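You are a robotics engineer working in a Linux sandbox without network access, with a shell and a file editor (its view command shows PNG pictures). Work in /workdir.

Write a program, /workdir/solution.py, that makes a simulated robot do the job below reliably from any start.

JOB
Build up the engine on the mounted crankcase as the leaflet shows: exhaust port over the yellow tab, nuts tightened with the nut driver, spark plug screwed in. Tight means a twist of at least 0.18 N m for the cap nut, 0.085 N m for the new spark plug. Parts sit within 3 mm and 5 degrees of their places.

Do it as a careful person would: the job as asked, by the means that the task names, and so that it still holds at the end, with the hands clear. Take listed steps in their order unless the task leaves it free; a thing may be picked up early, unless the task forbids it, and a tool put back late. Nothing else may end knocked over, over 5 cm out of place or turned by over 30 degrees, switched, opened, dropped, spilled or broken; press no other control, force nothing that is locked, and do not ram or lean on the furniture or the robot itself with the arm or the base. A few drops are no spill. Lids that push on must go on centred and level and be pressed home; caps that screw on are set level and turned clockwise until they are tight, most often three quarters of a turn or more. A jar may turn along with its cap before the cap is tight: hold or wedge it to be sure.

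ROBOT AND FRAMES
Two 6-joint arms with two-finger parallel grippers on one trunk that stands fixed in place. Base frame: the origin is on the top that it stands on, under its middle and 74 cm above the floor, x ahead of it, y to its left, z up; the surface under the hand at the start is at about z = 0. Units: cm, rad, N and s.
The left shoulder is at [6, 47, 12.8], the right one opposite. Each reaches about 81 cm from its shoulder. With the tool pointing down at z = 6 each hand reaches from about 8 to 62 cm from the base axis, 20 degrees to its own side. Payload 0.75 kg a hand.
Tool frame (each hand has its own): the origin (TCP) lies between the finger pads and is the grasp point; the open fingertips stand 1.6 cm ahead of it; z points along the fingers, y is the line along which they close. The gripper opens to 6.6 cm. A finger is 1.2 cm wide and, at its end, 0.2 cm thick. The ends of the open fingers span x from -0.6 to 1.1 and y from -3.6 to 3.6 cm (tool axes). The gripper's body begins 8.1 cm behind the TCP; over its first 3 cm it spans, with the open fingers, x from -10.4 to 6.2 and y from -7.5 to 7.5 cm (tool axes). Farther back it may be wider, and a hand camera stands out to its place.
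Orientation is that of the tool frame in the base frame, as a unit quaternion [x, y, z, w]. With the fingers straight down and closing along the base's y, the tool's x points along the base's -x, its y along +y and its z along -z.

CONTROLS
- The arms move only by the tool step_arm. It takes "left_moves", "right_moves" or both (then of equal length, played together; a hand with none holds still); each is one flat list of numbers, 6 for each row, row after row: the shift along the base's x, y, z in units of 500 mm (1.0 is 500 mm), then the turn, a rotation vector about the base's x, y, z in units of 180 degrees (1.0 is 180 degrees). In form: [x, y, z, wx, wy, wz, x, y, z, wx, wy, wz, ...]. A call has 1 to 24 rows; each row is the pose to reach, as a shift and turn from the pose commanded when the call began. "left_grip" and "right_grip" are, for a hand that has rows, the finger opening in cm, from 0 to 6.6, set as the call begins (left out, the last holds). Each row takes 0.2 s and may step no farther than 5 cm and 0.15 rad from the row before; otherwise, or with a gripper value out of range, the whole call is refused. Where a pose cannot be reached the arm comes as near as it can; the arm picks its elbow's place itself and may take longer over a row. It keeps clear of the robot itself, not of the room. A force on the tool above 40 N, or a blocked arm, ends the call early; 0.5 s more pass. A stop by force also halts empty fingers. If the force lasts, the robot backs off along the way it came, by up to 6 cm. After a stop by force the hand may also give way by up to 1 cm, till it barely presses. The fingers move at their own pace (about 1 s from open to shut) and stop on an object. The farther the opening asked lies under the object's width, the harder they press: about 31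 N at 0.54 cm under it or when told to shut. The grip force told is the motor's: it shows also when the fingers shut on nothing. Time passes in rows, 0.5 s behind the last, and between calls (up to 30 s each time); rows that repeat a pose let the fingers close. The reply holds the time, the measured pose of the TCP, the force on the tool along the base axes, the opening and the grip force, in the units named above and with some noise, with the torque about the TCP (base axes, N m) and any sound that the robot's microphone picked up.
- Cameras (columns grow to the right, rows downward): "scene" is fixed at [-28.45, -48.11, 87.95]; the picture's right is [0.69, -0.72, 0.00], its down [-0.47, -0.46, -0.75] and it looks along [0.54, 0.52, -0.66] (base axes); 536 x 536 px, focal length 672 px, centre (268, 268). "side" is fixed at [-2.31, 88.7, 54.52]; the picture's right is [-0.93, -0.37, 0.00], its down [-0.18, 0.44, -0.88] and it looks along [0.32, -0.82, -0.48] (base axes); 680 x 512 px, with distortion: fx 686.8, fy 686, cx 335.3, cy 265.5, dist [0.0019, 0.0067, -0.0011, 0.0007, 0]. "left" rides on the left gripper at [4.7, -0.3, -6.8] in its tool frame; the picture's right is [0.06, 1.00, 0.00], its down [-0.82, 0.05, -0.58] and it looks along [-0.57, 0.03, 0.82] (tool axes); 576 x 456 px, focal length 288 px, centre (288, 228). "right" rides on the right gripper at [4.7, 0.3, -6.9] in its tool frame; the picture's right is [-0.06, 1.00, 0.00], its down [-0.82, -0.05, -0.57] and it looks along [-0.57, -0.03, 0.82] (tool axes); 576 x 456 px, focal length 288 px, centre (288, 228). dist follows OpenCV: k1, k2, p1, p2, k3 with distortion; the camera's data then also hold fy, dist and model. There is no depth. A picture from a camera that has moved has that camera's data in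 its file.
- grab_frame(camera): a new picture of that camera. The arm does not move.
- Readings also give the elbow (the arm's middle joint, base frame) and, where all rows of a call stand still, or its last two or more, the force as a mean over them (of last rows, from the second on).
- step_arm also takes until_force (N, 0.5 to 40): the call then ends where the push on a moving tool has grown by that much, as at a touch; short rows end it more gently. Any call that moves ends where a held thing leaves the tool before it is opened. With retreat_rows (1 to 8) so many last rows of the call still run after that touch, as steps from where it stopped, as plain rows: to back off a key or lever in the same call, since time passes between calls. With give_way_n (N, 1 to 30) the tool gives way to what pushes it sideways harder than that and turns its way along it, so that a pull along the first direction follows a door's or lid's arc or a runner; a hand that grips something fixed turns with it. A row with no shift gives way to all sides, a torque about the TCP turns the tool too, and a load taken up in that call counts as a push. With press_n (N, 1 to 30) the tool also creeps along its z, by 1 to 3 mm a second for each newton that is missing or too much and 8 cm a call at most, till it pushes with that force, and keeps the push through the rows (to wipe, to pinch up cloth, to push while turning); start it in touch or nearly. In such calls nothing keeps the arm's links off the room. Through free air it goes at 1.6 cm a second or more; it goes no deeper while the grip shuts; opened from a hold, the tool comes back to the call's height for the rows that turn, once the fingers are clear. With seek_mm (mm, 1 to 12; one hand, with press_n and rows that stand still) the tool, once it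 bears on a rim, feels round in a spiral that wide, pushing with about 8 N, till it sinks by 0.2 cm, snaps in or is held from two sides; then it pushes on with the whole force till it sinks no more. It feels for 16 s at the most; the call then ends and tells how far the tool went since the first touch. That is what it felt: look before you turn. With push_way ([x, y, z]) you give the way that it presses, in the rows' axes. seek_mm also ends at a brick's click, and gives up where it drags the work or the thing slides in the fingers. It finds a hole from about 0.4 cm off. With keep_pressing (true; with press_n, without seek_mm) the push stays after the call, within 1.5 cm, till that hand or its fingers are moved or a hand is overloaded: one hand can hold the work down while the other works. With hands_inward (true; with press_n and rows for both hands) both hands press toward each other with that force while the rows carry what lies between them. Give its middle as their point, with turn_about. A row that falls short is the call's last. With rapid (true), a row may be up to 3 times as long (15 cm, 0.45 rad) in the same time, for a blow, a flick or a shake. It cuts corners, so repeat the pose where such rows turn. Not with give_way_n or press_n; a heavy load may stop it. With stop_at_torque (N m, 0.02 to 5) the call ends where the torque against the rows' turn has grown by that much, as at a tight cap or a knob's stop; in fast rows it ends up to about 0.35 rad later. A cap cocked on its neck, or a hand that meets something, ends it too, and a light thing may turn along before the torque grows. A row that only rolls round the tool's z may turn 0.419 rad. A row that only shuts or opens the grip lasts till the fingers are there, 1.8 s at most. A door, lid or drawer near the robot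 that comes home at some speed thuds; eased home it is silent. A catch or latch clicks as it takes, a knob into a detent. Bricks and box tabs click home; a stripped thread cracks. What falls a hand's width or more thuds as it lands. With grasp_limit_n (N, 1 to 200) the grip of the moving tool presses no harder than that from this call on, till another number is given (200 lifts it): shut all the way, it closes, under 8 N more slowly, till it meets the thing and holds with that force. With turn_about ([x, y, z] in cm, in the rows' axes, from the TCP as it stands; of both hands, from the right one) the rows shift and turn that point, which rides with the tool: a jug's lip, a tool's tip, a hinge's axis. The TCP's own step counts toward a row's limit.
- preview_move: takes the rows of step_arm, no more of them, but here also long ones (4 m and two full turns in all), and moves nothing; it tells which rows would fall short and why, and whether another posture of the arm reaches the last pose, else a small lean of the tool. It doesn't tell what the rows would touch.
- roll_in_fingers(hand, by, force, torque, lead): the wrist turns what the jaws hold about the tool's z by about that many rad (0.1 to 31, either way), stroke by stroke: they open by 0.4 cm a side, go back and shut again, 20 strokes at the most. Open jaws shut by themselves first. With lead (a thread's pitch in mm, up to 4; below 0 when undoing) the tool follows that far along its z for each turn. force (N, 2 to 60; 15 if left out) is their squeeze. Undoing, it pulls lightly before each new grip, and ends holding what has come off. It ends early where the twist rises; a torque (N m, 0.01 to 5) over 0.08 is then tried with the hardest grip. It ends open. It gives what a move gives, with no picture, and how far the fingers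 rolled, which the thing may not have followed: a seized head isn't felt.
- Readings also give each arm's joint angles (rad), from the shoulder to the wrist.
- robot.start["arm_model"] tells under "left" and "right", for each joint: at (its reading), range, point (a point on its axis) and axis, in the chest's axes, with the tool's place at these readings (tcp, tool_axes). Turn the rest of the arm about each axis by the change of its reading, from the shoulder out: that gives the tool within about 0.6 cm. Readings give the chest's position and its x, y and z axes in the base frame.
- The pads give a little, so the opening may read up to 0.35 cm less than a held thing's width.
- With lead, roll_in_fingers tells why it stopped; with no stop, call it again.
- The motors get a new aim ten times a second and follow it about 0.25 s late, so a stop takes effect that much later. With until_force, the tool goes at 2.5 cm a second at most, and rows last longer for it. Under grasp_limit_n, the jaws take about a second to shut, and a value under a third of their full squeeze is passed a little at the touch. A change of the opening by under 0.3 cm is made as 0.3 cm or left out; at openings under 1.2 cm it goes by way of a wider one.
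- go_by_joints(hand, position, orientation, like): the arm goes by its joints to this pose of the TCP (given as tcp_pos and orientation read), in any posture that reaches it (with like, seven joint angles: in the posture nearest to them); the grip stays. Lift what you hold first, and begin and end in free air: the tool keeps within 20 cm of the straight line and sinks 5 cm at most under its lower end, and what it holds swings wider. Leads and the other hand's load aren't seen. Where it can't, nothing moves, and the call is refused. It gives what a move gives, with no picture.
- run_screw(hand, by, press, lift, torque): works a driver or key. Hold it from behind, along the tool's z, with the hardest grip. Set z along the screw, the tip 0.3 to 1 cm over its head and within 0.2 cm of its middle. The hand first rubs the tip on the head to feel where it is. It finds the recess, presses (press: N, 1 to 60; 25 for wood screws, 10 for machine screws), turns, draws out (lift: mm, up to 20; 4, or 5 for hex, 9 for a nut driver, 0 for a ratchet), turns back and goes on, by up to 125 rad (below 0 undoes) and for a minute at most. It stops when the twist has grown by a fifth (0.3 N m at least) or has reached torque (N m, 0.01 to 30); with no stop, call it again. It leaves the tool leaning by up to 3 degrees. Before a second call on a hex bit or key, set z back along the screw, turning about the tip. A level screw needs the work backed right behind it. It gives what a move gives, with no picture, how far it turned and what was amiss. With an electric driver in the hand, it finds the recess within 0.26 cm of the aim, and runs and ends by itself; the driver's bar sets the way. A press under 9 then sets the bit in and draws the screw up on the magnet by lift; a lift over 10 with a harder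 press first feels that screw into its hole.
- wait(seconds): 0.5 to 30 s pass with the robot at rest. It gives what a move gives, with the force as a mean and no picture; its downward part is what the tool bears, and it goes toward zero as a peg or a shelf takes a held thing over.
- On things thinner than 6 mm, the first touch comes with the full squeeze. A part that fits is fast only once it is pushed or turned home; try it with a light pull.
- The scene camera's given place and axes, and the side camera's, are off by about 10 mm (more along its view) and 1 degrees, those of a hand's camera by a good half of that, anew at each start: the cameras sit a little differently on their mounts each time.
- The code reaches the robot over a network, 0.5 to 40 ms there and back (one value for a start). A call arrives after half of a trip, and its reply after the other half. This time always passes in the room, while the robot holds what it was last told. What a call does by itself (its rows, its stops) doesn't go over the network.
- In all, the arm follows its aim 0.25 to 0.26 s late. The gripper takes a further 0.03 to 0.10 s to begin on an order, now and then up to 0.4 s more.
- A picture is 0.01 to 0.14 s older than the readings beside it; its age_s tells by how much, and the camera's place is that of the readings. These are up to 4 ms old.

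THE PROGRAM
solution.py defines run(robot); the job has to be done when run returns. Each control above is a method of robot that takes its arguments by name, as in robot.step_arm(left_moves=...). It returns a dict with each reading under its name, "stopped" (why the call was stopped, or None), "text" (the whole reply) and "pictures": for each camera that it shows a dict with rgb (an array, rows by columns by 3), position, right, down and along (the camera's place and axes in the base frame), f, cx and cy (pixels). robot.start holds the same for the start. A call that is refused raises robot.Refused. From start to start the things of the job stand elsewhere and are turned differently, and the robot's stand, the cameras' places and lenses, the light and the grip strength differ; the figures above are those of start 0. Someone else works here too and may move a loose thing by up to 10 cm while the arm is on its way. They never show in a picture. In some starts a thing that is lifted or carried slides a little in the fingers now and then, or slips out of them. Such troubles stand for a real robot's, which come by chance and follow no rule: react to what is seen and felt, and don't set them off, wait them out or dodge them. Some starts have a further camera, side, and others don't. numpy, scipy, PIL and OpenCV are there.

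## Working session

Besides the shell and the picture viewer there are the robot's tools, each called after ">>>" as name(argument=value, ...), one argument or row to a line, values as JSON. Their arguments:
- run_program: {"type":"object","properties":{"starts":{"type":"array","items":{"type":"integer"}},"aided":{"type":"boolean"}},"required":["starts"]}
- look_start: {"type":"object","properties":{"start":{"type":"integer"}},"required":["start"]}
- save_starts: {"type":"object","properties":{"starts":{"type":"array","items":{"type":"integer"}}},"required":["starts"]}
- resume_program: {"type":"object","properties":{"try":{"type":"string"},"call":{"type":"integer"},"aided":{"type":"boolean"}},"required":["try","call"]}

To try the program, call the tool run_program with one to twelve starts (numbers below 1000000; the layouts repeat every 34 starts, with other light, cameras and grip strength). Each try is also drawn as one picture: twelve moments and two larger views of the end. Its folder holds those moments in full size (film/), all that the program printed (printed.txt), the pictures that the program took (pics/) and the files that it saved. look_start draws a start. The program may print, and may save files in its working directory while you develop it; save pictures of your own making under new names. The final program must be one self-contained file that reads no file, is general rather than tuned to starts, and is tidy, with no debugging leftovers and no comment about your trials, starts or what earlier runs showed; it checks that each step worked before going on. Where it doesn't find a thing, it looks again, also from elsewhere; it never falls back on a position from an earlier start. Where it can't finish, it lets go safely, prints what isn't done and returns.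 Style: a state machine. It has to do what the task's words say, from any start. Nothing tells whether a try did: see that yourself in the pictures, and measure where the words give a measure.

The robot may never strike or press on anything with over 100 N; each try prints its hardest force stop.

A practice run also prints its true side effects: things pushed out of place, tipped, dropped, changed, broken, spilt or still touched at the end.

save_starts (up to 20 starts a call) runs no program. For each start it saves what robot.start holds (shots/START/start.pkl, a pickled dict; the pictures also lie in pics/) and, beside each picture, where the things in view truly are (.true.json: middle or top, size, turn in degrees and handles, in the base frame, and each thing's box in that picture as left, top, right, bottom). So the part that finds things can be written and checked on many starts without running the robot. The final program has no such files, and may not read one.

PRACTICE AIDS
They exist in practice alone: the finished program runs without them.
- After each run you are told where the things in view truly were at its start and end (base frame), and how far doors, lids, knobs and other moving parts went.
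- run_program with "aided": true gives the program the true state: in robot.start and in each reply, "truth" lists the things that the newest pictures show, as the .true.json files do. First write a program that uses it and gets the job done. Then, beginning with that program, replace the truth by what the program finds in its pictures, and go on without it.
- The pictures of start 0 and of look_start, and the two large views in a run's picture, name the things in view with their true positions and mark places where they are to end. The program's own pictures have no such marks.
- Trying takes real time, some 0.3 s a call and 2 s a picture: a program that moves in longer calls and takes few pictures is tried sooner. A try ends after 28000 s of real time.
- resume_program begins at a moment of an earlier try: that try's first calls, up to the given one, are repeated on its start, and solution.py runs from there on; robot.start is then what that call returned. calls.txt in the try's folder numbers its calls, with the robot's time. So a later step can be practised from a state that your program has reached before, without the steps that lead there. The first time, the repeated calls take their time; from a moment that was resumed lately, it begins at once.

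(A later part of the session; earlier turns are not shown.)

```bash
cd /workdir; cat src/l_hands.py
```

```text
# ----------------------------------------------------------------------------- handling things

STUD_END = Shape(turned((0.345, NUT_SEAT - STUD_TOP), (0.335, 0)), gap=0.08)
SIXTH, MOST_TURNS, WRIST_FRICTION, TOUCH = np.pi / 3, 9, 0.1, 0.35


class Strokes:
    """A hand at the plug, or at the driver that stands on a nut. Angles count clockwise from where strokes begin."""

    def __init__(self, arm, first, span, grasp, thing):
        self.arm, self.first, self.span, self.grasp = arm, first, span, grasp
        self.opening, self.origin = thing.opening(grasp), first @ grasp.tool.inv()
        self.pace = 0.4 if first.R[2, 2] < -0.99 else 0.22

    def hand(self, angle):
        return about(self.origin.p, -angle) @ self.first

    def angle_of(self, pose):
        return wrap(self.origin.yaw - pose.yaw - self.span / 2) + self.span / 2

    @property
    def held(self):
        return self.arm.tool @ self.grasp.tool.inv()

    @property
    def angle(self):
        return self.angle_of(self.held)

    def turn_to(self, angle, pace, **options):
        return self.arm.twist(self.hand(self.angle), self.origin.p, angle - self.angle, pace, **options)

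    def go_to(self, angle):
        """Opens the fingers and takes them round the thing."""
        if self.turn_to(angle, self.pace, grip=self.opening, wait=2):
            raise Trouble("the %s hand was stopped between two strokes" % self.arm.side)

    def stroke(self, torque):
        """Turns the thing with a light grip. Returns whether the torque has ended the stroke."""
        stopped = self.turn_to(self.span, self.pace, grip=0, wait=3, grasp_limit_n=12, stop_at_torque=torque)
        trace("stroke", self.angle / DEG, self.hand(self.angle).to(self.arm.tool)[:3], self.arm.width, self.arm.torque, self.arm.force)
        if abs(self.arm.width - self.grasp.width) > 0.5:
            raise Trouble("the fingers lost what they were turning")
        return bool(stopped)

    def tighten(self, torque):
        """Grips anew and hard, and turns by small steps. Returns whether the torque has been reached."""
        arm, begin = self.arm, self.angle
        begin -= SIXTH * (begin > max(self.span - 30 * DEG, SIXTH))
        arm.set_grip(self.opening)
        arm.anchor()
        self.turn_to(begin, 0.14)
        arm.lower(self.hand(begin), TIP, 0.08)
        arm.set_grip(0, 200)
        for angle in begin + np.arange(2, 31, 2) * DEG:
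            if arm.follow([arm.joints_for(self.hand(angle))], rest=1):
                raise Trouble("the %s hand was stopped as it tightened" % arm.side)
            trace("tighten", (angle - begin) / DEG, "lag", (angle - self.angle) / DEG, "M", arm.torque, arm.width, arm.force)
            if arm.torque > torque:
                arm.glide(self.hand(self.angle - 1.5 * DEG))
                return True
        return False


class Hands(Lookout):
    """Takes things, puts them in their places, and screws them home."""

    def __init__(self, robot):
        super().__init__(robot)
        self.around, self.tried = None, []

    def planner(self, thing):
        return Planner(self.scene, self.arms, thing, self.tried, 0.0 if self.hold else 0.13)

    # taking and letting go

    def hover_over(self, arm, thing, tool, opening):
        """Brings the open hand over a thing, and measures the thing from there."""
        self.travel(arm, over(arm, tool, self.scene.rise_over(thing, tool) + HOVER), opening)
        if not self.confirm(thing, [arm.look()], tilt=0.02, least=0.3 if thing.small and thing.pose.p[2] < DECK else None):
            raise Trouble("the %s is not where it was" % thing.name)

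    def reach_round(self, arm, thing, tool, opening):
        """Lowers the open fingers round a thing."""
        self.around = arm, thing, opening
        rise = self.scene.rise_over(thing, tool)
        heights = [rise + HOVER, rise + 0.5] + [rise / 2] * int(1.4 < rise < 5) + [0]
        for start, end in zip(heights, heights[1:]):
            *via, pose = shaft(arm, tool, start, end)
            arm.lower(pose, TIP, thing.grip.slack / 6 if end else 0.12, via)

    def let_go(self):
        """Opens the fingers that are round a thing, and raises them."""
        (arm, thing, opening), self.around, self.hold = self.around, None, None
        tool = arm.tool
        arm.set_grip(opening, 200)
        rise = self.scene.rise_over(thing, tool) + HOVER
        if rise > 0:
            *via, pose = shaft(arm, tool, 0, rise, 0.8)
            arm.lift(pose, 1.2, via)

    def take(self, thing, arm, grasp):
        """Grips a thing and lifts it. Returns False if it is a nut that holds on its stud."""
        self.tried.append(thing.pose @ grasp.tool)
        self.hover_over(arm, thing, thing.pose @ grasp.tool, thing.opening(grasp))
        tool = thing.pose @ grasp.tool
        self.reach_round(arm, thing, tool, thing.opening(grasp))
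        if thing in self.scene.gaskets and grasp.tool(TIP)[2] > -0.3:
            arm.feel_toward(tool.raised(-TOUCH))
        arm.set_grip(0, thing.grip.squeeze)
        trace("gripped", arm.width, grasp.width, arm.tool.to(tool)[:3], arm.force)
        if thing.small and arm.width < 0.3:
            self.scene.dismissed.append(thing.pose(thing.centre))
        if not thing.grip.widths[0] - 0.4 < arm.width < grasp.width + 0.15:
            raise Trouble("the fingers did not close on the %s as they should" % thing.name)
        self.hold = Hold(arm, thing)
        if thing in self.scene.nuts and thing.pose.p[2] > NUT_SEAT and self.resists_pull():
            self.let_go()
            return False
        self.lift_out(LEAST_LIFT)
        return True

    def shove(self, thing):
        """Pushes a thing a little way along the table."""
        opening = 0.45 * thing.grip.widths[0]
        arm, tool, shift = self.planner(thing).shove(opening)
        self.travel(arm, over(arm, tool, self.scene.rise_over(thing, tool) + HOVER), opening)
        self.reach_round(arm, thing, tool, opening)
        arm.feel_toward(tool.moved(shift), 0.5)
        thing.pose = thing.pose.moved(0.87 * tool.to(arm.tool)[:3] * (1, 1, 0))
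        arm.feel_toward(arm.tool.moved(-0.15 * shift))
        self.let_go()

    def lift_out(self, least=0.0):
        """Lifts the held thing straight up till it is free."""
        hold = self.hold
        for attempt in range(4):
            height = max(self.scene.lift_for(hold.thing, hold.where), 0 if attempt else least)
            if attempt and height < 0.7:
                return
            if height > 0.2:
                hold.arm.lift(hold.arm.tool.raised(height), 0.7)
            self.check_hold()

    def still_holds(self):
        return self.hold is not None and self.hold.arm.width > self.hold.thing.grip.widths[0] - 0.45

    def check_hold(self, hidden=None):
        """Measures how the held thing lies in the fingers, leaving out hidden points. Returns the view, with that thing masked."""
        hold, thing = self.hold, self.hold.thing
        if not self.still_holds():
            raise Trouble("the %s slipped out of the fingers" % thing.name)
        view = hold.arm.look()
        if hidden is not None:
            view.paint(view.free, hidden, 0)
        hold.measure(view, 0.8 if hidden is None else 0.35)
        view.paint(view.free, (view.tool @ hold.pose)(thing.points), 0)
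        return view

    # putting

    def put(self, place):
        """Carries the held thing to a place, sets it in and lets go. Returns the arm."""
        hold, arm, thing = self.hold, self.hold.arm, self.hold.thing
        for attempt in range(4):
            planned, view = self.carry(place)
            seat = self.sight(place, planned, view)
            for height in (1.0, 0.45):
                self.poise(seat, place.depth + height, 0.05 if place.depth else 0.2)
            if place.entry(self, place, seat, attempt) if place.entry else self.slide_home(place, seat):
                thing.pose = upright(planned.p, hold.where.yaw) if place.entry and thing.turns == 6 else planned
                trace("released", seat.to(hold.where)[:3])
                self.let_go()
                return arm
            arm.lift(hold.tool_for(seat, place.depth + HOVER), 0.5)
        raise Trouble("the %s does not go into its place" % thing.name)

    def carry(self, place):
        """Brings the held thing over a seat of the place. Returns that seat, and a view from there."""
        hold, planner, height = self.hold, self.planner(self.hold.thing), place.depth + HOVER
        for _ in range(3):
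            cost, seat = planner.best_seat(hold.arm, hold.grasp, place)
            if cost == np.inf:
                break
            trace("carry", cost)
            self.travel(hold.arm, hold.tool_for(seat, height))
            view = self.check_hold()
            if planner.putting(hold.arm, hold.grasp, place, seat) < cost + 2 and norm(seat.raised(height).to(hold.where)[:3]) < 1.5:
                return seat, view
        raise Trouble("the %s can't be put in its place as it is held" % hold.thing.name)

    def sight(self, place, seat, view):
        """Where a seat is for the hand that took the view."""
        scene = self.scene
        if place.base is None:
            return seat
        if place.base is scene.stand:
            before = scene.stand.pose
            if not self.confirm(scene.stand, [view], 0.5):
                self.travel(view.arm, over(view.arm, view.arm.tool, 9))
                scene.follow_supports(Chart([view, self.check_hold()], before.p[:2] - 15, before.p[:2] + 15, 0.12))
                raise Trouble("the driver's stand is not where it was")
            return scene.stand.pose @ before.inv() @ seat
        error = self.engine_error[view.arm.side]
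        if seat.p[2] > NUT_SEAT - 0.3:
            fit = fit_outline([view], scene.head.shape, error @ scene.head.pose, vec(0.15, 0.15, 0.1, 0.003, 0.003, 0.02))
            trace("head", (error @ scene.head.pose).to(fit.pose)[:3], (error @ scene.head.pose).to(fit.pose)[5] / DEG, fit.share, fit.count)
            if fit.share > 0.35 and fit.count > 40:
                error = fit.pose @ scene.head.pose.inv()
        seat = error @ seat
        if self.hold.thing in scene.nuts:
            end = upright(seat.p + (STUD_TOP - place.poses[0].p[2]) * Z)
            fit = fit_outline([view], STUD_END, end, vec(0.06, 0.06, 0.01, 0, 0, 0), (3, 2, 2))
            trace("stud", end.to(fit.pose)[:3], fit.share, fit.count)
            seat = seat.moved(end.to(fit.pose)[:3] * (fit.share > 0.5))
        if place.base in scene.nuts:
            fit = fit_outline([view], place.base.shape, seat, vec(0.1, 0.1, 0.03, 0, 0, 0.05), (4, 3, 2, 2))
            trace("nut", seat.to(fit.pose)[:3], seat.to(fit.pose)[5] / DEG, fit.share, fit.count)
            seat = seat.moved(seat.to(fit.pose)[:3] * (1, 1, 0) * (fit.share > 0.4))
        return seat

    def poise(self, seat, height, within=0.05):
        """Brings the held thing down to a height over its seat, and centres it."""
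        self.hold.arm.lower(self.hold.tool_for(seat, height), self.hold.pose.p, within)

    def probe(self, seat, height, step=0.3, **options):
        """Pushes the held thing down toward a height over its seat. Returns by how much it stays higher."""
        hold = self.hold
        hold.arm.feel_toward(hold.tool_for(seat, height), step, **options)
        trace("probe", seat.to(hold.where)[:3], "asked", height, hold.arm.force)
        return hold.where.p[2] - seat.p[2] - height

    def slip_on(self, place, seat, attempt):
        """Sets the held thing on the studs, or into a wide hole; after two misses the hand feels round for the way in."""
        hold = self.hold
        if self.probe(seat, place.depth - 0.65) > 0.4 and attempt > 1:
            hold.arm.press(7, seek_mm=4)
            seat = seat.moved(seat.to(hold.where)[:3] * (1, 1, 0))
        if not hold.thing.small:
            self.check_hold()
        return hold.where.p[2] < seat.p[2] + place.depth - 0.3 and self.slide_home(place, seat, firmly=not hold.thing.small)

    def start_thread(self, place, seat, attempt):
        """Presses a nut lightly on its stud and turns it till it catches."""
        arm = self.hold.arm
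        tool = self.hold.tool_for(seat, self.probe(seat, -0.1) - 0.48)
        if arm.glide(tool, 0.3) or arm.twist(tool, seat.p, place.twist, 0.1, rest=1):
            arm.anchor()
        trace("entered", seat.to(self.hold.where)[:3], arm.force)
        return self.resists_pull()

    def resists_pull(self):
        """Tries with a light pull whether a thread has caught."""
        arm, low = self.hold.arm, self.hold.arm.tool
        for height, force in ((0.4, 13), (0.8, 11)):
            stopped = arm.glide(low.raised(height), 0.4, rest=1)
            trace("pulled", height, arm.tool.p[2] - low.p[2], arm.force, arm.width)
            if stopped or arm.force[2] < -force:
                break
            if arm.tool.p[2] - low.p[2] > 0.25:
                return False
        arm.anchor()
        return True

    def rub_in(self, seat, height, radius, twist):
        """Presses the held driver on a rim and rubs it round in a spiral, twisting to and fro, so that it drops in."""
        hold, path = self.hold, []
        self.probe(seat, height)
        for share in np.arange(1, 21) / 20:
            aside = radius * (0.25 + 0.75 * share) * min(1, (1 - share) / 0.15) * turn(4.4 * np.pi * share * Z) @ X
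            path.append(hold.arm.joints_for(hold.tool_for(seat.moved(aside, twist * np.sin(8 * np.pi * share) * Z), height)))
        if hold.arm.follow(path, rest=1, rapid=True):
            hold.arm.anchor()

    def engage(self, place, seat, attempt):
        """Works the driver's socket over a nut."""
        self.rub_in(seat, 0.77, 0.22 + 0.06 * attempt, (9 + 6 * attempt) * DEG)
        return self.probe(seat, 0.3) < 0.55 and self.probe(seat, 0.0) < 0.6 and self.stands_in(seat)

    def drop_in(self, place, seat, attempt):
        """Works the driver into the hole of its stand. Its tip is least well known along the pads, so later tries aim aside."""
        along = unit(np.cross(self.hold.arm.tool.R[:, 1], Z))
        if attempt:
            seat = seat.moved(0.25 * (-1) ** attempt * along)
            self.poise(seat, place.depth + 0.45)
        self.rub_in(seat, place.depth - 0.2, 0.4, 9 * DEG)
        hole = seat(np.r_[ring(1.2, -0.2), ring(1.2, place.depth)])
        return self.probe(seat, place.depth - 0.7) < 0.35 and self.slide_home(place, seat) and self.stands_in(seat, hole)

    def stands_in(self, seat, hidden=None):
        """Looks whether the held driver has really got down to its seat, and has not turned in the fingers."""
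        self.check_hold(hidden)
        miss = seat.to(self.hold.where)
        trace("stands in", miss[:3], miss[3:] / DEG)
        return norm(miss[:2]) < 0.6 and miss[2] < 0.4 and self.hold.where.tilt < 7 * DEG

    def slide_home(self, place, seat, firmly=False):
        """Guides the held thing down to its seat, if firmly then with a push where it sticks. Returns whether it got there."""
        hold, thin = self.hold, self.hold.thing in self.scene.gaskets
        last = max(seat.p[2] - hold.tool_for(seat, 0)(finger_points(0))[:, 2].min(), 0) if thin else -0.15
        for height in [*np.arange(place.depth - 1.8, last + 0.5, -1.3), last]:
            short = self.probe(seat, height, 0.5)
            if short > 0.3:
                short = self.probe(seat, height, 0.5, insist=True)
            if short > 0.45 and firmly:
                hold.arm.press(8, seek_mm=3)
                short = hold.where.p[2] - seat.p[2] - height
            if short > 0.5:
                return False
            hold.arm.settle(hold.tool_for(seat, height), hold.pose.p, 0.1 if thin else 0.25, tries=2)
        return True

    # screwing

    def screw(self, thing, seat, torque):
        """Turns the plug, or the driver that stands on a nut, down to its seat and tight. Returns the arm."""
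        arm, first, span, grasp = self.planner(thing).strokes(seat)
        strokes = Strokes(arm, Pose(self.engine_error[arm.side](seat.p) - seat.p) @ first, span, grasp, thing)
        rise = self.scene.rise_over(thing, first) + HOVER
        gate = min(np.linspace(0, span, 13), key=lambda angle: 0.1 * angle + max(
            strain(arm, pose) + 3 * pose.R[2, 2] for pose in shaft(arm, strokes.hand(angle), 0, rise, 2.5)))
        self.hover_over(arm, thing, strokes.hand(gate), strokes.opening)
        trace("standing", (thing.pose.p - strokes.origin.p), thing.pose.tilt / DEG, arm.side, span / DEG, np.arccos(-first.R[2, 2]) / DEG)
        self.reach_round(arm, thing, strokes.hand(gate), strokes.opening)
        flats, turned_by = strokes.angle_of(thing.pose), 0.0
        while turned_by < MOST_TURNS * 2 * np.pi:
            begin = wrap(flats - 26 * DEG, SIXTH) + 26 * DEG
            strokes.go_to(begin)
            tight = strokes.stroke(0.6 * torque) and strokes.tighten(1.25 * torque + WRIST_FRICTION)
            flats, turned_by = strokes.angle, turned_by + strokes.angle - begin
            if tight:
                trace("tight after", turned_by / DEG)
                thing.pose = upright(seat.p, strokes.held.yaw)
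                strokes.go_to(gate)
                self.let_go()
                return arm
        raise Trouble("the %s does not get tight" % thing.name)
```

```bash
cd /workdir; cat src/m_job.py src/f_things.py
```

```text
# ----------------------------------------------------------------------------- the job

# A step puts a thing in a place. With a torque it is then screwed down, by so much travel, till it is that tight.
Step = collections.namedtuple("Step", "words thing place torque travel", defaults=(0.0, 0.0))
NUT_TORQUE, NUT_START = 0.18, STUD_TOP - 0.2
PLUG_TORQUE, PLUG_START, PLUG_TRAVEL = 0.085, 0.7, 0.5
TRIES = 9


def leaflet_steps(scene):
    steps = []
    for part, height, count in ((scene.gaskets[0], DECK, 4), (scene.barrel, BARREL_SEAT, 1),
                                (scene.gaskets[1], HEAD_SEAT - GASKET, 4), (scene.head, HEAD_SEAT, 4)):
        place = Place(scene.crankcase, seats_round(height * Z, count), STUD_TOP - height, Hands.slip_on)
        steps.append(Step("fit the " + part.name, part, place))
    for nut, stud in zip(scene.nuts, STUDS):
        place = Place(scene.crankcase, seats_round(np.r_[stud, NUT_START], 24), 0.25, Hands.start_thread, 45 * DEG)
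        steps.append(Step("start " + nut.name, nut, place))
    for nut in scene.nuts:
        place = Place(nut, seats_round(0 * Z, 6), NUT, Hands.engage)
        steps.append(Step("tighten " + nut.name, scene.driver, place, NUT_TORQUE, NUT_START - NUT_SEAT))
    place = Place(scene.stand, seats_round(STAND_FLOOR * Z, 6), STAND_TOP - STAND_FLOOR, Hands.drop_in)
    steps.append(Step("put the driver back", scene.driver, place))
    place = Place(scene.head, seats_round((HEAD - PLUG_START) * Z, 24), PLUG_START, Hands.slip_on)
    return steps + [Step("screw in the spark plug", scene.plug, place, PLUG_TORQUE, PLUG_TRAVEL)]


class Job:
    """The state machine: each state is a method that returns the next state."""

    def __init__(self, robot):
        self.hands, self.refused = Hands(robot), robot.Refused
        self.scene = self.hands.scene
        self.steps, self.left_out = leaflet_steps(self.scene), []
        self.target, self.failures, self.tested = None, 0, False

    @property
    def step(self):
        return self.steps[0]

    def run(self, state):
        while state:
            trace("==", state.__name__, self.steps and self.step.words)
            try:
                state = state()
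            except (Trouble, self.refused) as trouble:
                print("Trouble: %s." % trouble)
                trace("TROUBLE", trouble)
                self.failures += 1
                state = self.recover if self.failures < TRIES + 3 else self.report if state == self.abandon else self.abandon

    def survey(self):
        self.hands.survey()
        self.hands.measure_crankcase()
        return self.find

    def find(self):
        thing = self.step.thing
        return self.decide if thing.pose is not None and self.hands.inspect(thing, self.failures > 0) else self.search

    def search(self):
        self.hands.search(self.step.thing)
        return self.decide

    def decide(self):
        """The thing has just been seen: is it in its place, and has its thread been tested?"""
        thing, place = self.step.thing, self.step.place
        seat = min(place.seats(), key=lambda seat: norm(seat.to(thing.pose)[3:]))
        miss, square = seat.to(thing.pose), thing.turns == 4
        trace("off seat", miss[:3], miss[3:] / DEG)
        if norm(miss[:2]) > 0.6 or not -0.6 - self.step.travel < miss[2] < (0.45 if square else 0.65) \
                or thing.pose.tilt > 7 * DEG or (square and abs(miss[5]) > 8 * DEG):
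            return self.take
        if (self.step.torque or place.twist) and not self.tested:
            return self.screw if self.step.torque else self.take
        thing.pose = upright(seat.p - self.step.travel * Z, seat.yaw if square else thing.pose.yaw)
        if place.base in self.scene.nuts:
            place.base.pose = thing.pose
        return self.advance

    def advance(self):
        done = self.steps.pop(0)
        print("Done: %s." % done.words)
        self.failures, self.tested, self.hands.tried, self.scene.dismissed = 0, False, [], []
        if not self.steps:
            return self.finish
        return self.decide if self.step.thing is done.thing else self.find

    def take(self):
        thing, place = self.step.thing, self.step.place
        planner, lift = self.hands.planner(thing), max(self.scene.lift_for(thing, thing.pose), LEAST_LIFT)
        plan, self.target = planner.transfer(thing.pose, place, lift), place
        if plan is None:
            self.failures += 1
            plan = planner.relay(thing.pose, place, lift) if self.failures < TRIES else None
            self.target = Place(None, [plan.seat]) if plan else place
            plan = plan or planner.transfer(thing.pose, place, lift, limit=2 * FORCED)
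        if plan is None:
            return self.shove
        trace("plan", plan.arm.side, plan.cost, plan.grasp.width, plan.grasp.cost, "tilts", *(np.arccos(-(p @ plan.grasp.tool).R[2, 2]) / DEG for p in (thing.pose, plan.seat)), self.target is place)
        if self.hands.take(thing, plan.arm, plan.grasp):
            return self.put
        self.tested = True
        return self.check(plan.arm)

    def shove(self):
        """No hand can take the thing as it lies; unless it is on the studs or in the stand, it is pushed free."""
        thing = self.step.thing
        if self.failures >= TRIES or self.scene.rim(thing, thing.pose):
            raise Trouble("no hand can take the %s" % thing.name)
        self.hands.shove(thing)
        return self.find

    def put(self):
        arm = self.hands.put(self.target)
        self.tested = self.target.twist > 0
        if self.failures >= TRIES and self.target is not self.step.place:
            return self.give_up
        return self.check(arm) if self.target is self.step.place else self.find

    def check(self, arm):
        """A look by the hand that has just let go. The barrel needs more, since its port doesn't show from above."""
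        thing = self.step.thing
        seen = thing is not self.scene.barrel and self.hands.confirm(thing, [arm.look()], 0.2, 0.3, 0.03)
        return self.decide if seen else self.find

    def screw(self):
        step = self.step
        arm = self.hands.screw(step.thing, step.place.seats()[0].raised(-step.travel), step.torque)
        self.tested = True
        return self.check(arm)

    def recover(self):
        """Gets the hands into a known state, and chooses how to go on."""
        hands, hold = self.hands, self.hands.hold
        for arm in hands.arms:
            arm.anchor()
        if hands.still_holds():
            hands.lift_out()
            fits = hands.planner(hold.thing).best_seat(hold.arm, hold.grasp, self.target)[0] < np.inf
            return self.put if fits and self.failures < TRIES and self.failures % 2 else self.set_down
        if hold:
            near = min([hold.origin, *self.target.seats()], key=lambda pose: norm(pose.to(hold.where)))
            hold.thing.pose = near if norm(near.to(hold.where)[:2]) < 1.5 else upright(hold.where.p * (1, 1, 0), hold.where.yaw)
        if hands.around:
            hands.let_go()
        if self.failures >= TRIES or not self.steps:
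            return self.give_up
        return self.find if hands.engine_error else self.survey

    def set_down(self):
        """Puts the held thing down: a large one where it lay, else on the table, if need be as it hangs in the fingers."""
        hold, thing = self.hands.hold, self.hands.hold.thing
        planner, hanging = self.hands.planner(thing), Pose(R=pointing_down(0)) @ hold.pose
        hanging = hanging.raised(0.3 - min(hanging(thing.points)[:, 2].min(), -TIP_Z))
        choices = itertools.chain([] if thing.small or self.scene.rim(thing, hold.origin) else [[hold.origin]],
                                  *(planner.free_places(hold.where.p, rests) for rests in (thing.rests, [hanging])))
        for place in map(planner.stop_at, choices):
            if planner.best_seat(hold.arm, hold.grasp, place)[0] < np.inf:
                self.target = place
                return self.put
        raise Trouble("there is no place to set down the %s" % thing.name)

    def give_up(self):
        """Only a driver that won't go back into its stand does not end the job."""
        if not self.steps or self.step.place.base is not self.scene.stand:
            return self.finish
        self.left_out.append(self.steps.pop(0))
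        self.failures = 0
        return self.find

    def abandon(self):
        """The last resort: what is still held goes straight down to whatever is below it, and is let go there."""
        hands, hold = self.hands, self.hands.hold
        if hands.still_holds():
            room, load, tool = Room(self.scene.bulk(hold.thing)), hold.pose(hold.thing.points), hold.arm.tool
            while room.clearance(hold.arm, tool, hold.width, load) > 0.3:
                tool = tool.raised(-0.2)
            hold.arm.feel_toward(tool, 0.6)
            hold.thing.pose = hold.where
        if hands.around:
            hands.let_go()
        return self.report

    def finish(self):
        for arm in self.hands.arms:
            self.hands.park(arm)
        return self.report

    def report(self):
        words = [step.words for step in self.left_out + self.steps]
        print("Not done: %s." % "; ".join(words) if words else "The engine is built.")


def run(robot):
    job = Job(robot)
    job.run(job.survey)


# ----------------------------------------------------------------------------- the things of the job
# Each thing's frame has its origin in the middle of its underside and z along its axis.

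PLATE_TOP, DECK, PISTON_TOP, STUD_TOP = 0.8, 9.8, 12.5, 17.6
GASKET, BARREL, HEAD_PLATE, HEAD, NUT, PLUG, PLUG_THREAD, DRIVER = 0.15, 5.4, 1.22, 2.62, 1.45, 5.68, 1.09, 13.7
REST_TOP, STAND_FLOOR, STAND_TOP = 1.5, 1.6, 4.0
BARREL_SEAT = DECK + GASKET
HEAD_SEAT = BARREL_SEAT + BARREL + GASKET
NUT_SEAT = HEAD_SEAT + HEAD_PLATE
STUDS = 2.15 * np.array([(-1, -1), (1, 1), (-1, 1), (1, -1)])
# Weights on the logarithms of red, green and blue that bring out a colour.
YELLOW, GREEN, BROWN, TEAL, BRIGHT = vec(1, 1, -2), vec(-1.5, 2, -0.5), vec(2, -1.2, -0.8), vec(-2, 1, 1), vec(0.3, 0.3, 0.3)

Box = collections.namedtuple("Box", "pose low high")
Grip = collections.namedtuple("Grip", "height depths widths slack squeeze play")
Grasp = collections.namedtuple("Grasp", "tool width cost")
# How far a thing may lie off in the fingers: along the pads, across them and upward, then turned about these.
LOOSE_PLAY, SNUG_PLAY = vec(0.3, 0.1, 0.2, 0.02, 0.1, 0.03), vec(0.2, 0.03, 0.03, 0.005, 0.03, 0.01)


def box(half_x, half_y, bottom, top, centre=(0, 0)):
    return Box(Pose((*centre, 0)), (-half_x, -half_y, bottom), (half_x, half_y, top))


def flange(half, z, bore):
    return [square(half, half, z, 0.6), ring(bore, z)] + [ring(0.435, z, centre=stud) for stud in STUDS]


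def lying(radius, roll=0.0):
    """The resting pose of a thing on its side."""
    return Pose(radius * Z, turn(np.pi / 2 * X) @ turn(roll * Z))


def upside_down(height):
    return Pose(height * Z, turn(np.pi * X))


class Thing:
    """Something on the table, and where it is.

    shape is its outline and boxes its bulk; the first box has a flat top if it is a support. turns is how often the
    outline repeats round the axis, rests are the ways it can lie, and tints are (point, colour) marks that tell it
    from its like or tell its sides apart. least is the share of its outline that a close view has to bear out.
    """

    def __init__(self, name, shape, boxes, turns=1, rests=(Pose(),), tints=(), grip=None, least=0.42):
        self.name, self.shape, self.boxes, self.turns = name, shape, boxes, turns
        self.rests, self.tints, self.grip, self.least = rests, tints, grip, least
        self.pose = None
        self.points = np.concatenate([pose(box_points(low, high)) for pose, low, high in boxes])
        self.centre = (self.points.min(0) + self.points.max(0)) / 2 * Z
        self.radius = norm(self.points - self.centre).max()
        self.small = bool(self.radius < 3.5)

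    def bulk(self):
        return [] if self.pose is None else [Box(self.pose @ pose, low, high) for pose, low, high in self.boxes]

    def opening(self, grasp):
        return min(OPEN, grasp.width + self.grip.slack)

    def grasps(self):
        """Tool poses in the thing's frame. The fingers close across its axis, or on a small thing's ends.

        Flats are best, corners next. A tall thing must not lean toward the camera, or it would hide its own tip.
        """
        height, depths, widths = self.grip[:3]
        count = self.turns * len(widths)
        for k, depth in itertools.product(range(count), depths):
            yaw, width, shallow = k * 2 * np.pi / count, widths[k % len(widths)], 2.7 * (depths[0] - depth)
            cost = shallow + 10 * (width - widths[0]) ** 2 + 3 * (widths[0] < width < max(widths))
            for pitch in range(-165, 1 if self.centre[2] > 5 else 181, 15):
                yield Grasp(hand_at(height * Z, yaw, pitch * DEG) @ Pose(depth * Z), width, cost)
            if self.centre[2] < 1 and self.small:
                for lean in (-np.pi / 2, np.pi / 2):
                    yield Grasp(hand_at(self.centre, yaw, 0, lean) @ Pose(depth * Z), 2 * self.centre[2], 1 + shallow)


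def make_crankcase():
    """Its yellow tab is on the -x side."""
    body = [box(3.5, 2.4, 0, 8.2), box(4, 1.8, 2.2, 8.2), box(3, 3, 6, DECK), box(0.8, 1.5, 7.9, 9.1, (-3.8, 0)),
            box(1.6, 1.8, 2.8, 8, (0, -4.2)), box(2.6, 0.7, 3.5, 7.3, (0, -5.3)), box(0.9, 8.1, 4.5, 6.3),
            box(4.1, 1.7, 2.9, 7.9, (0, 4.6)), box(3.1, 1.7, 1.3, 9.5, (0, 4.6))]
    shape = Shape([rod for stud in STUDS for rod in turned((0.345, DECK), (0.335, STUD_TOP), centre=stud)],
                  [square(3, 3, DECK, 0.6), ring(2.0, PISTON_TOP), square(5.75, 7, PLATE_TOP)],
                  [block(pose(low) + 0.2, pose(high) - 0.2) for pose, low, high in body]
                  + turned((1.95, DECK), (1.95, PISTON_TOP)), 0.28)
    boxes = [box(5.75, 7, 0, PLATE_TOP), *body, box(2, 2, DECK, PISTON_TOP), *(box(0.35, 0.35, DECK, STUD_TOP, at) for at in STUDS),
             *(box(0.55, 0.55, 0, 1.25, at) for at in itertools.product((-4.8, 4.8), (-6, 6)))]
    return Thing("crankcase", shape, boxes, 2, tints=[((-4.1, y, 9.05), YELLOW / 2) for y in (-1, 1)])


def make_board(name, half_x, half_y, top, marks=(), ribs=()):
    shape = Shape([block((-half_x, -half_y, 0), (half_x, half_y, top))], marks, gap=0.35)
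    return Thing(name, shape, [box(half_x, half_y, 0, top), *ribs], 4 if half_x == half_y else 2,
                 tints=[((0, half_y - 0.6, top), BROWN)], least=0.7)


def make_gasket_rest():
    """Each gasket lies on a cross of ribs."""
    return make_board("gasket rest", 8.5, 4, 0.6, ribs=[Box(upright((x, 0, 0), yaw * DEG), (-3.1, -0.55, 0), (3.1, 0.55, REST_TOP))
                                                        for x in (-4.8, 4.8) for yaw in (-45, 45)])


def make_leaflet():
    """A card that rises from the -y edge of its foot and leans back toward +y."""
    slope = Pose((0, -9.65, 0), turn(-33 * DEG * X))
    return Thing("leaflet", Shape(marks=[square(21, 9.65, 0.15)], gap=0.6), [Box(slope, (-21, 0, 0), (21, 11, 32))], 2,
                 tints=[((x, y, 0), sign * BRIGHT / 2) for x in (-19, 0, 19) for y, sign in ((-9, 1), (-11, -1))])


def make_gasket(name, bore, colour):
    tints = [((x, y, GASKET), colour / 4) for x, y in 2.55 * np.array([(1, 0), (0, 1), (-1, 0), (0, -1)])]
    return Thing(name, Shape(marks=flange(2.95, GASKET, bore), gap=0.2), [box(2.95, 2.95, 0, GASKET)], 4, tints=tints,
                 grip=Grip(GASKET / 2, (0.52, 0.25, 0.03, -0.1), (5.9,), 0.7, 14, LOOSE_PLAY))


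def make_barrel():
    """Its exhaust port is on the -x side."""
    core, fins = [block((-2.85, -2.85, 0), (2.85, 2.85, BARREL))], 1.0 + 0.565 * np.arange(7)
    rims = [square(3, 3, z, 0.6) for z in (0.6, *fins, *(fins + 0.23), 4.95)]
    toppled = Shape(marks=flange(3.0, 0, 2.1) + rims + flange(3.0, BARREL, 2.04), mute=core, gap=0.3)
    shape = Shape(marks=flange(3.0, BARREL, 2.04), mute=core, gap=0.2, toppled=toppled)
    return Thing("barrel", shape, [box(3, 3, 0, BARREL), box(0.6, 1.4, 0.5, 3, (-3.6, 0))], 4, least=0.6,
                 tints=[((-3.75, y, 2.6), BROWN / 2) for y in (-0.6, 0.6)], grip=Grip(4.1, (0.8,), (6.0,), 0.6, 200, LOOSE_PLAY))


def make_head():
    fins = []
    for k, y in itertools.product(range(4), (-0.72, 0, 0.72)):
        low, high = block((1.0, y - 0.07, HEAD_PLATE - 0.1), (2.95, y + 0.07, HEAD - 0.05))
        high[high[:, 0] > 2, 2] -= 0.35
        fins.append([upright((0, 0, 0), k * np.pi / 2)(rim) for rim in (low, high)])
    shape = Shape([(square(3, 3, 0, 0.62), square(3, 3, HEAD_PLATE, 0.62))] + turned((1.3, HEAD_PLATE - 0.1), (1.3, HEAD)),
                  [ring(0.74, HEAD)] + flange(3, HEAD_PLATE, 1)[2:], fins, 0.2)
    boxes = [box(3, 3, 0, HEAD_PLATE), box(3, 0.8, 0, HEAD - 0.1), box(0.8, 3, 0, HEAD - 0.1), box(0.95, 0.95, 0, HEAD)]
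    return Thing("head", shape, boxes, 4, grip=Grip(1.1, (0.5,), (6.0,), 0.6, 200, LOOSE_PLAY), least=0.55)


def make_nut(number):
    shape = Shape(turned((0.645, 0), (0.645, 1.15), corners=6) + turned((0.53, 1.15), (0.4, 1.42)), [ring(0.38, 0, 6)], gap=0.08)
    return Thing("cap nut %d" % number, shape, [box(0.7, 0.65, 0, NUT)], 6, (Pose(), lying(0.65), upside_down(NUT)),
                 grip=Grip(0.7, (0.3, 0.15, 0.0), (1.3, 1.45, 1.5, 1.45), 0.9, 200, SNUG_PLAY))


def make_plug():
    shape = Shape(turned((0.65, 0), (0.65, PLUG_THREAD)) + turned((0.93, PLUG_THREAD), (0.93, 1.3))
                  + turned((0.95, 1.3), (0.95, 2.38), corners=6) + turned((0.64, 2.38), (0.55, 4.9))
                  + turned((0.27, 4.9), (0.27, PLUG)), gap=0.12)
    return Thing("spark plug", shape, [box(0.65, 0.65, 0, PLUG), box(1, 0.95, PLUG_THREAD, 2.38)], 6, (lying(0.95),),
                 [((0, 0, 3.5), BRIGHT), ((0, 0, 0.6), -BRIGHT)], Grip(1.9, (0.45, 0.25), (1.9, 2.2), 1.4, 200, SNUG_PLAY * 2))


def make_driver():
    shape = Shape(turned((0.97, 0), (0.97, 2), (0.39, 2.7), (0.39, 6))
                  + turned((0.87, 6), (1.295, 6.6), (1.295, 13.2), (1.045, DRIVER), corners=6), gap=0.2)
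    return Thing("nut driver", shape, [box(0.9, 0.9, 0, 6), box(1.4, 1.3, 6, DRIVER)], 6, (lying(1.29), Pose()),
                 [((0, 0, z), TEAL / 2) for z in (8, 12)], Grip(8.0, (1.0,), (2.58, 2.98), 2.2, 200, LOOSE_PLAY))
```

```bash
cd /workdir; cat src/h_plan.py src/g_find.py; cat dev/rv.py dev/a15.py dev/lg.sh dev/y6.py
```

```text
# ----------------------------------------------------------------------------- keeping clear

HAND_BODY = np.concatenate([box_points((-2.6, -7.5, -10.2), (2.6, 7.5, -8.1)), box_points((3, -1.2, -9), (6.3, 1.2, -6.9)),
                            box_points((-10.4, -2.5, -14), (-3.5, 2.5, -10.3), 2.6),
                            box_points((-3.5, -3.3, -22), (3.5, 3.3, -10), 4)])
FINGER_SECTIONS = [(0, 0.85, 0.11), (0.5, 0.95, 0.35), (1.1, 1.06, 0.62), (2, 1.24, 1.05), (3, 1.45, 1.5),
                   (4.2, 2.0, 2.1), (5.6, 2.6, 3.0), (7.5, 1.8, 3.0)]
FORCED = 30.0  # the cost of a pose that is possible, but leaves no margin
JOINT_LEVERS = vec(50, 50, 38, 20, 20, 12)
ROBOT_BOXES = [(Pose(), (-5, -5, 0), (5, 5, 4.8)), (Pose(), (-4, -3.6, 0), (3.6, 3.6, 11)),
               (Pose((0, 0, 8), turn(-0.38 * Y)), (-2.4, -2.2, 0), (2.4, 2.2, 70))] \
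    + [box for y in (-47, 47) for box in ((Pose((6, y, 0)), (-10.5, -10.5, 0), (10.5, 10.5, 1.5)),
                                          (Pose((6, y, 0)), (-6.5, -6.5, 0), (6.5, 6.5, 16)))]


def finger_points(width):
    return np.array([(x, side * (width / 2 + y), TIP_Z - back) for back, top, thick in FINGER_SECTIONS
                     for x in np.linspace(-0.16 - 0.36 * min(back, 6), top, 3) for y in (0.1 * back, thick) for side in (-1, 1)])


class Room:
    """The obstacles at one moment, as boxes; thin ones are thickened downward, lest a finger pass through them."""

    def __init__(self, boxes):
        boxes = [(pose, np.minimum(low, np.subtract(high, 0.7)), high) for pose, low, high in boxes]
        self.R = np.array([pose.R for pose, _, _ in boxes])
        self.centre = np.array([pose(np.add(low, high) / 2) for pose, low, high in boxes])
        self.half = np.array([np.subtract(high, low) / 2 for _, low, high in boxes])

    def distance(self, points):
        """From each point to the nearest box, or to the zone that the robot keeps clear round an arm's foot; below zero inside."""
        beyond = abs((points - self.centre[:, None]) @ self.R) - self.half[:, None]
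        to_foot = norm(np.c_[points[:, 0] - 6, abs(points[:, 1]) - 47, np.maximum(points[:, 2] - 4, 0)]) - 12.3
        return np.minimum((norm(np.maximum(beyond, 0)) + np.minimum(beyond.max(-1), 0)).min(0), to_foot)

    def gaps(self, arm, tool, width):
        """How clear the fingers are, and how clear the hand's body and the forearm."""
        elbow, wrist, _ = arm.links(arm.joints_for(tool))
        body = tool(HAND_BODY)
        return (self.distance(tool(finger_points(width))).min(),
                min(self.distance(body).min(), body[:, 2].min(), self.distance(np.linspace(wrist, elbow, 8)[:6]).min() - 4))

    def clearance(self, arm, tool, width, load=None):
        points = tool(finger_points(width) if load is None else np.r_[finger_points(width), load])
        return min(self.gaps(arm, tool, width)[1], self.distance(points).min(), points[:, 2].min())


def strain(arm, tool):
    """Zero in an easy posture, growing toward the joints' limits, and infinite beyond their leeway."""
    spare = arm.to_spare(tool)
    if np.any(spare < -LEEWAY):
        return np.inf
    return float((np.maximum(1 - spare / 0.35, 0) ** 2 + np.maximum(1 - spare / 0.12, 0)).sum() + FORCED * (spare.min() < 0))


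def over(arm, tool, height):
    """The pose above that of an empty hand, pitched as far as the arm needs to get there."""
    best = (-np.inf, None)
    for pitch, way in itertools.product(range(0, 49, 4), (-1, 1)):
        pose = tool.raised(height) @ pivot(way * pitch * DEG)
        best = max(best, (arm.to_spare(pose).min(), pose), key=lambda item: item[0])
        if best[0] > 0.1 or height == 0:
            break
    return best[1]


def shaft(arm, tool, start, end, gap=0.55):
    """The poses of an empty hand on its way from one height above a pose to another."""
    return [over(arm, tool, height) for height in np.linspace(start, end, 2 + int(abs(end - start) / gap))[1:]]


def arm_boxes(arm):
    """An arm as an obstacle for the other one."""
    elbow, wrist, _ = arm.links(arm.q)
    boxes = [(arm.tool, (-3, -7.5, -10.5), (6.5, 7.5, -6.5)), (arm.tool, (-10.5, -3.5, -23), (3.5, 3.5, -10)),
             (arm.tool, (-2.5, -5.5, -7), (2.5, 5.5, TIP_Z))]
    for start, end in ((arm.shoulder, elbow), (elbow, wrist)):
        boxes.append((Pose(start, axes_along(end - start)), (-4.5, -4.5, -4), (4.5, 4.5, norm(end - start) + 3)))
    return boxes


def route(arm, room, goal, width, load, margin):
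    """Joint angles to pass through on a clear way to the goal, or None: a lazily checked road map with random stops."""
    ends, chance = [arm.tool, goal], np.random.default_rng(round(10 * margin))
    tight = [min(margin, 0.8 * room.clearance(arm, end, width, load) - 0.05) for end in ends]

    def clear(q):
        tool = arm.tool_at(q)
        need = min([margin] + [gap + 0.2 * norm(end.to(tool) * (1, 1, 1, 8, 8, 8)) for gap, end in zip(tight, ends)])
        return room.clearance(arm, tool, width, load) >= need

    def passable(a, b):
        count = 2 + int(abs(b - a) @ JOINT_LEVERS / 2.5)
        return all(clear(a + (b - a) * k / count) for k in chance.permutation(np.arange(1, count)))

    nodes, known = [arm.q, arm.joints_for(goal)], {}
    fresh = [arm.joints_for(end.moved(far * way)) for end in ends for way in (Z, -end.R[:, 2]) for far in (3, 6, 10, 15, 21)]
    for _ in range(4):
        nodes += [q for q in fresh if np.all(q > JOINT_LOW) and np.all(q < JOINT_HIGH) and clear(q)]
        lengths = norm((np.array(nodes)[:, None] - nodes) * JOINT_LEVERS) + 6
        for _ in range(150):
            for pair, good in known.items():
                if not good:
                    lengths[pair] = lengths[pair[::-1]] = 0
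            before = csgraph.dijkstra(lengths, indices=1, return_predecessors=True)[1]
            if before[0] < 0:
                break
            way = [0]
            while way[-1] != 1:
                way.append(before[way[-1]])
            for pair in zip(way, way[1:]):
                if pair not in known:
                    known[pair] = passable(nodes[pair[0]], nodes[pair[1]])
                if not known[pair]:
                    break
            else:
                return [nodes[k] for k in way[1:]]
        fresh = [nodes[0] + chance.uniform(-0.2, 1.2, 6) * (nodes[1] - nodes[0])
                 + chance.normal((0, -0.25, -0.1, 0, 0, 0), (0.2, 0.25, 0.3, 0.3, 0.3, 0.3)) for _ in range(25)]
    return None


# ----------------------------------------------------------------------------- finding things

TABLE = vec(-8, -62), vec(72, 56)


class Chart:
    """A part of the table from above, as the views show it at a height."""

    def __init__(self, views, low, high, cell):
        self.views, self.low, self.cell, self.known = views, np.array(low, float), cell, {}
        self.size = tuple(int(n) for n in (high - self.low) / cell)

    def around(self, point, radius):
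        return Chart(self.views, point[:2] - radius, point[:2] + radius, self.cell)

    def place(self, column, row):
        return self.low + self.cell * vec(column, row)

    def covers(self, point):
        return bool(np.all(point[:2] > self.low) and np.all(point[:2] < self.place(*self.size)))

    def warp(self, view, image, z):
        plane = np.array([[self.cell, 0, self.low[0]], [0, self.cell, self.low[1]], [0, 0, z]]) - np.outer(view.camera.p, Z)
        return cv2.warpPerspective(image, LENS @ view.camera.R.T @ plane, self.size, flags=cv2.WARP_INVERSE_MAP | cv2.INTER_LINEAR)

    def edges(self, z):
        """The edges on which the views agree, each as the cosine and sine of twice its normal's angle."""
        if z not in self.known:
            total, weights = np.zeros((2, *self.size[::-1]), np.float32), 0.25
            for view in self.views:
                weight = self.warp(view, view.weight(), z)
                if weight.any():
                    image = self.warp(view, np.sqrt(view.rgb, dtype=np.float32), z)
                    gx, gy = cv2.Sobel(image, -1, 1, 0), cv2.Sobel(image, -1, 0, 1)
                    xx, yy, xy = (cv2.transform(a * b, np.ones((1, 3))) for a, b in ((gx, gx), (gy, gy), (gx, gy)))
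                    total += np.array([xx - yy, 2 * xy]) * (weight / (xx + yy + 30))
                    weights = weights + weight
            self.known[z] = total / weights
        return self.known[z]

    def search(self, shape, rest, period, count=6):
        """The poses that best explain the edges, for a shape that rests as given but is shifted and turned."""
        points, tangents = shape.outline(rest, 300 * Z)
        level = abs(tangents @ rest.R[2]) < 0.35
        points, tangents = rest(points[level]), tangents[level] @ rest.R.T
        radius = norm(points[:, :2]).max()
        coarse = max(1, int(radius ** 0.7 / 11 / self.cell + 0.5))
        cell, half = self.cell * coarse, int(radius / self.cell / coarse) + 2
        levels = np.round(points[:, 2] / cell / 3) * cell * 3
        layers = [(levels == z, [cv2.blur(layer, (coarse + 1 | 1,) * 2)[::coarse, ::coarse] for layer in self.edges(round(z, 2))])
                  for z in np.unique(levels) if (levels == z).mean() > 0.04]
        yaws = np.linspace(0, period, int(period * radius / cell / 1.8) + 2)[:-1]
        best, best_yaw = -1, 0
        for yaw in yaws:
            spots = np.round((points @ turn(yaw * Z).T)[:, 1::-1] / cell).astype(int) + half
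            angles, score = 2 * (np.arctan2(tangents[:, 1], tangents[:, 0]) + yaw), 0
            for chosen, layer in layers:
                for image, part in zip(layer, (-np.cos(angles), -np.sin(angles))):
                    kernel = np.zeros((2 * half + 1,) * 2, np.float32)
                    np.add.at(kernel, tuple(spots[chosen].T), part[chosen] / len(points))
                    score = score + cv2.filter2D(image, -1, kernel, borderType=cv2.BORDER_CONSTANT)
            best, best_yaw = np.maximum(best, score), np.where(score > best, yaw, best_yaw)
        return [(best[row, column], upright(np.r_[self.place(column * coarse, row * coarse), 0], best_yaw[row, column]) @ rest)
                for row, column in peaks(best, 0.4 * radius / cell, count)]


def smooth(image, sigma):
    return cv2.GaussianBlur(image, (0, 0), sigma)


def peaks(score, apart, count):
    """Rows and columns of the highest local maxima."""
    rows, columns = np.nonzero((score == ndimage.maximum_filter(score, 2 * int(apart) + 3)) & (score > 0))
    order = np.argsort(-score[rows, columns])[:count]
    return list(zip(rows[order], columns[order]))
"""views and jobs of finished runs, under the current code"""
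import sys,pickle,types,time,json,glob,re,os
sys.path[:0]=['/workdir','/workdir/dev']
import numpy as np, cv2, build
from mont import mont
np.set_printoptions(suppress=True,linewidth=220,precision=2)
E=types.ModuleType('eng'); sys.modules['eng']=E; open('/workdir/dev/eng.py','w').write(build.source()); exec(compile(build.source(),'/workdir/dev/eng.py','exec'),E.__dict__); E.trace=lambda *a:None
globals().update({k:v for k,v in E.__dict__.items() if not k.startswith('__')})
class U(pickle.Unpickler):
    def find_class(s,m,n):
        if m=='eng' and n in('Grip','Step','Grasp','Plan'): return type('G',(tuple,),{'__new__':lambda c,*a:tuple.__new__(c,a)})
        if m=='eng' and not hasattr(E,n): return type('B',(),{})
        return super().find_class(m,n)
def snap(run,k):
    job,n,state=U(open(f'/workdir/runs/{run}/snap_{k}.pkl','rb')).load()
    old=job.scene; fresh=E.Scene()
    for a,b in zip(old.things,fresh.things): b.pose=a.pose
    job.scene=job.hands.scene=fresh; job.n=n
    for a in job.hands.arms: a.gain=getattr(a,'gain',np.ones(3))
    return job
def grabs(run): return [int(l.split()[0]) for l in open(f'/workdir/runs/{run}/calls.txt') if 'grab_frame' in l]
def pic(run,n):
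    f=sorted((f for f in glob.glob(f'/workdir/runs/{run}/pics/*.png') if '/000_' not in f),key=lambda f:int(f.split('/')[-1].split('_')[0]))[grabs(run).index(n)]; side=f.split('_')[-1][:-4]
    p=json.load(open(f[:-4]+'.json')); p['rgb']=cv2.imread(f)[...,::-1]; return side,p
def view(job,run,n,width=6.6):
    side,p=pic(run,n); arm=job.hands.arms[side=='right']; arm.width=width
    return E.View(arm,p)
def log(run):
    for l in open(f'/workdir/runs/{run}/log.txt'):
        m=re.match(r'\[(\d+) (\d+)s\] (.*)',l)
        if m: yield int(m[1]),m[3]
def nums(s): return [float(x) for x in re.findall(r'-?\d+\.?\d*(?:e-?\d+)?',s)]
def draw(view,shape,pose,size=300,half=None,reach=2,dots=True):
    pts,n,off,con=match_outline(view,shape,pose,reach)
    uv=view.project(pts); c=(uv.min(0)+uv.max(0))/2 if len(uv) else view.project(pose.p)
    half=half or ((uv.max(0)-uv.min(0)).max()*.6 if len(uv) else 50); scale=size/2/half
    M=np.array([[scale,0,scale*(half-c[0])],[0,scale,scale*(half-c[1])]])
    im=cv2.warpAffine(view.rgb[...,::-1],M,(size,size),flags=cv2.INTER_CUBIC)
    for p,o,k in zip(uv@M[:,:2].T+M[:,2],off,con):
        if dots: cv2.circle(im,tuple(int(x) for x in np.round(p*8)),8,(0,255,0) if abs(o)<1.2 and k>10 else (0,0,255),-1,cv2.LINE_AA,3)
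    return im
def moves(run):
    f=open(f'/workdir/runs/{run}/moves.pkl','rb'); out=[]
    while True:
        try: out.append(pickle.load(f))
        except EOFError: return out
from rv import *
E.trace=lambda *a:print('   ',*a) if a[0] in('brown','leaning') else None
ims=[]
for run,sweep,close in (('022_start1',range(175,208),(168,171)),('022_start3',range(172,205),(167,169))):
    job=snap(run,0); sc=job.scene; b=sc.barrel
    sc.gaskets[0].pose=sc.crankcase.pose@upright(DECK*Z)
    vs=[view(job,run,n) for n in grabs(run) if n in sweep]; cl=[view(job,run,n) for n in close]
    t=time.time(); c=sc.candidates(b,Chart(vs,*TABLE,0.14)); print(run,len(vs),time.time()-t,[(p(b.centre),p.tilt/DEG) for p in c])
    b.pose=[p for p in c if p.tilt>1][0]
    b.pose=sc.leaning(b,cl); print(job.hands.confirm(b,cl,.6,.1), b.pose(b.centre), b.pose.tilt/DEG)
    b.pose=sc.toppled_barrel(cl); print(b.pose.R,b.pose(b.centre))
    for v in cl:
        print(fit_outline([v],b.shape,b.pose,vec(.3,.3,.05,.02,.02,.1))[1:]); ims.append(draw(v,b.shape,b.pose,420))
cv2.imwrite('/workdir/view/a.png',np.hstack(ims))
#!/bin/bash
# lg.sh RUN START FROM TO
awk -v a=$3 -v b=$4 '{n=substr($1,2)+0; if(n>=a&&n<=b) print}' /workdir/runs/$1_start$2/log.txt | grep -v "${5:- miss \| back \[}" | cut -c1-${W:-180}
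"""recovery test: each kind of thing is let fall once, anywhere on its carry; the barrel is toppled in half the starts"""
from y1 import *
def run(robot):
    E,job,rob,state=start(robot); H=job.hands; n=start_number(); rng=np.random.default_rng(n+6)
    S=job.steps; job.steps=S[:6]+S[8:10]+S[12:]
    E.TRIES=7; dropped=set(); st={'arm':False,'topple':n%2==0}
    carry=E.Hands.carry; play=E.Arm.play; take=E.Job.take
    def t(s):
        b=s.scene.barrel
        if s.step.thing is b and st['topple']:
            st['topple']=False; dropped.add('barrel'); pl=H.planner(b); old=b.pose
            for seats in pl.free_places(b.pose.p,[E.lying(3.0,r*np.pi/2) for r in rng.permutation([0,2,-1])]):
                plan=pl.transfer(b.pose,E.Place(None,[seats[k] for k in rng.permutation(8)]),2.0,6.0)
                if plan: break
            s.target=E.Place(None,[plan.seat]); H.take(b,plan.arm,plan.grasp); H.put(s.target)
            rob.trace('XDROP toppled',b.pose(b.centre),b.pose.R[2]); b.pose=old; s.failures=1; H.tried=[]
            return s.find
        return take(s)
    t.__name__='take'; E.Job.take=t
    def c(s,place):
        name=s.hold.thing.name
        st['arm']=name not in dropped and (name!='nut driver' or n%4<2 or 'nut 1' not in job.step.words)
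        try: return carry(s,place)
        finally: st['arm']=False
    def p(s,aims,grip=None,**o):
        if st['arm'] and H.hold and H.hold.arm is s and len(aims)>2 and rng.random()<0.8:
            st['arm']=False; dropped.add(H.hold.thing.name)
            k=int(rng.integers(1,len(aims)-1)); play(s,aims[:k],grip,**o)
            w=H.hold.where; rob.trace('XDROP',H.hold.thing.name,'row',k,'of',len(aims),w.p,w.tilt/E.DEG)
            play(s,[s.aim]*3,min(6.6,s.width+0.8)); play(s,[s.aim],0)
            return 'the held thing left the tool'
        return play(s,aims,grip,**o)
    E.Hands.carry=c; E.Arm.play=p
    def give_up(s):
        rob.trace('XGIVEUP',s.steps and s.step.words)
        if not s.steps or s.step.thing.turns==4 and s.step.thing not in s.scene.gaskets: return s.finish
        s.left_out.append(s.steps.pop(0)); s.failures=0; s.tested=False; H.tried=[]
        while s.steps and (s.step.thing is s.left_out[-1].thing or s.step.place.base is s.left_out[-1].thing): s.steps.pop(0)
        return s.find if s.steps else s.finish
    E.Job.give_up=give_up
    tr=E.trace
    def trace(*a):
        tr(*a)
        if a[0]=='==' and time.time()-rob.t0>60*80: raise TimeUp()
    E.trace=trace
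    try: job.run(getattr(job,state))
    except TimeUp: rob.trace('TIME UP')
    except Exception: rob.trace(traceback.format_exc()); raise
```

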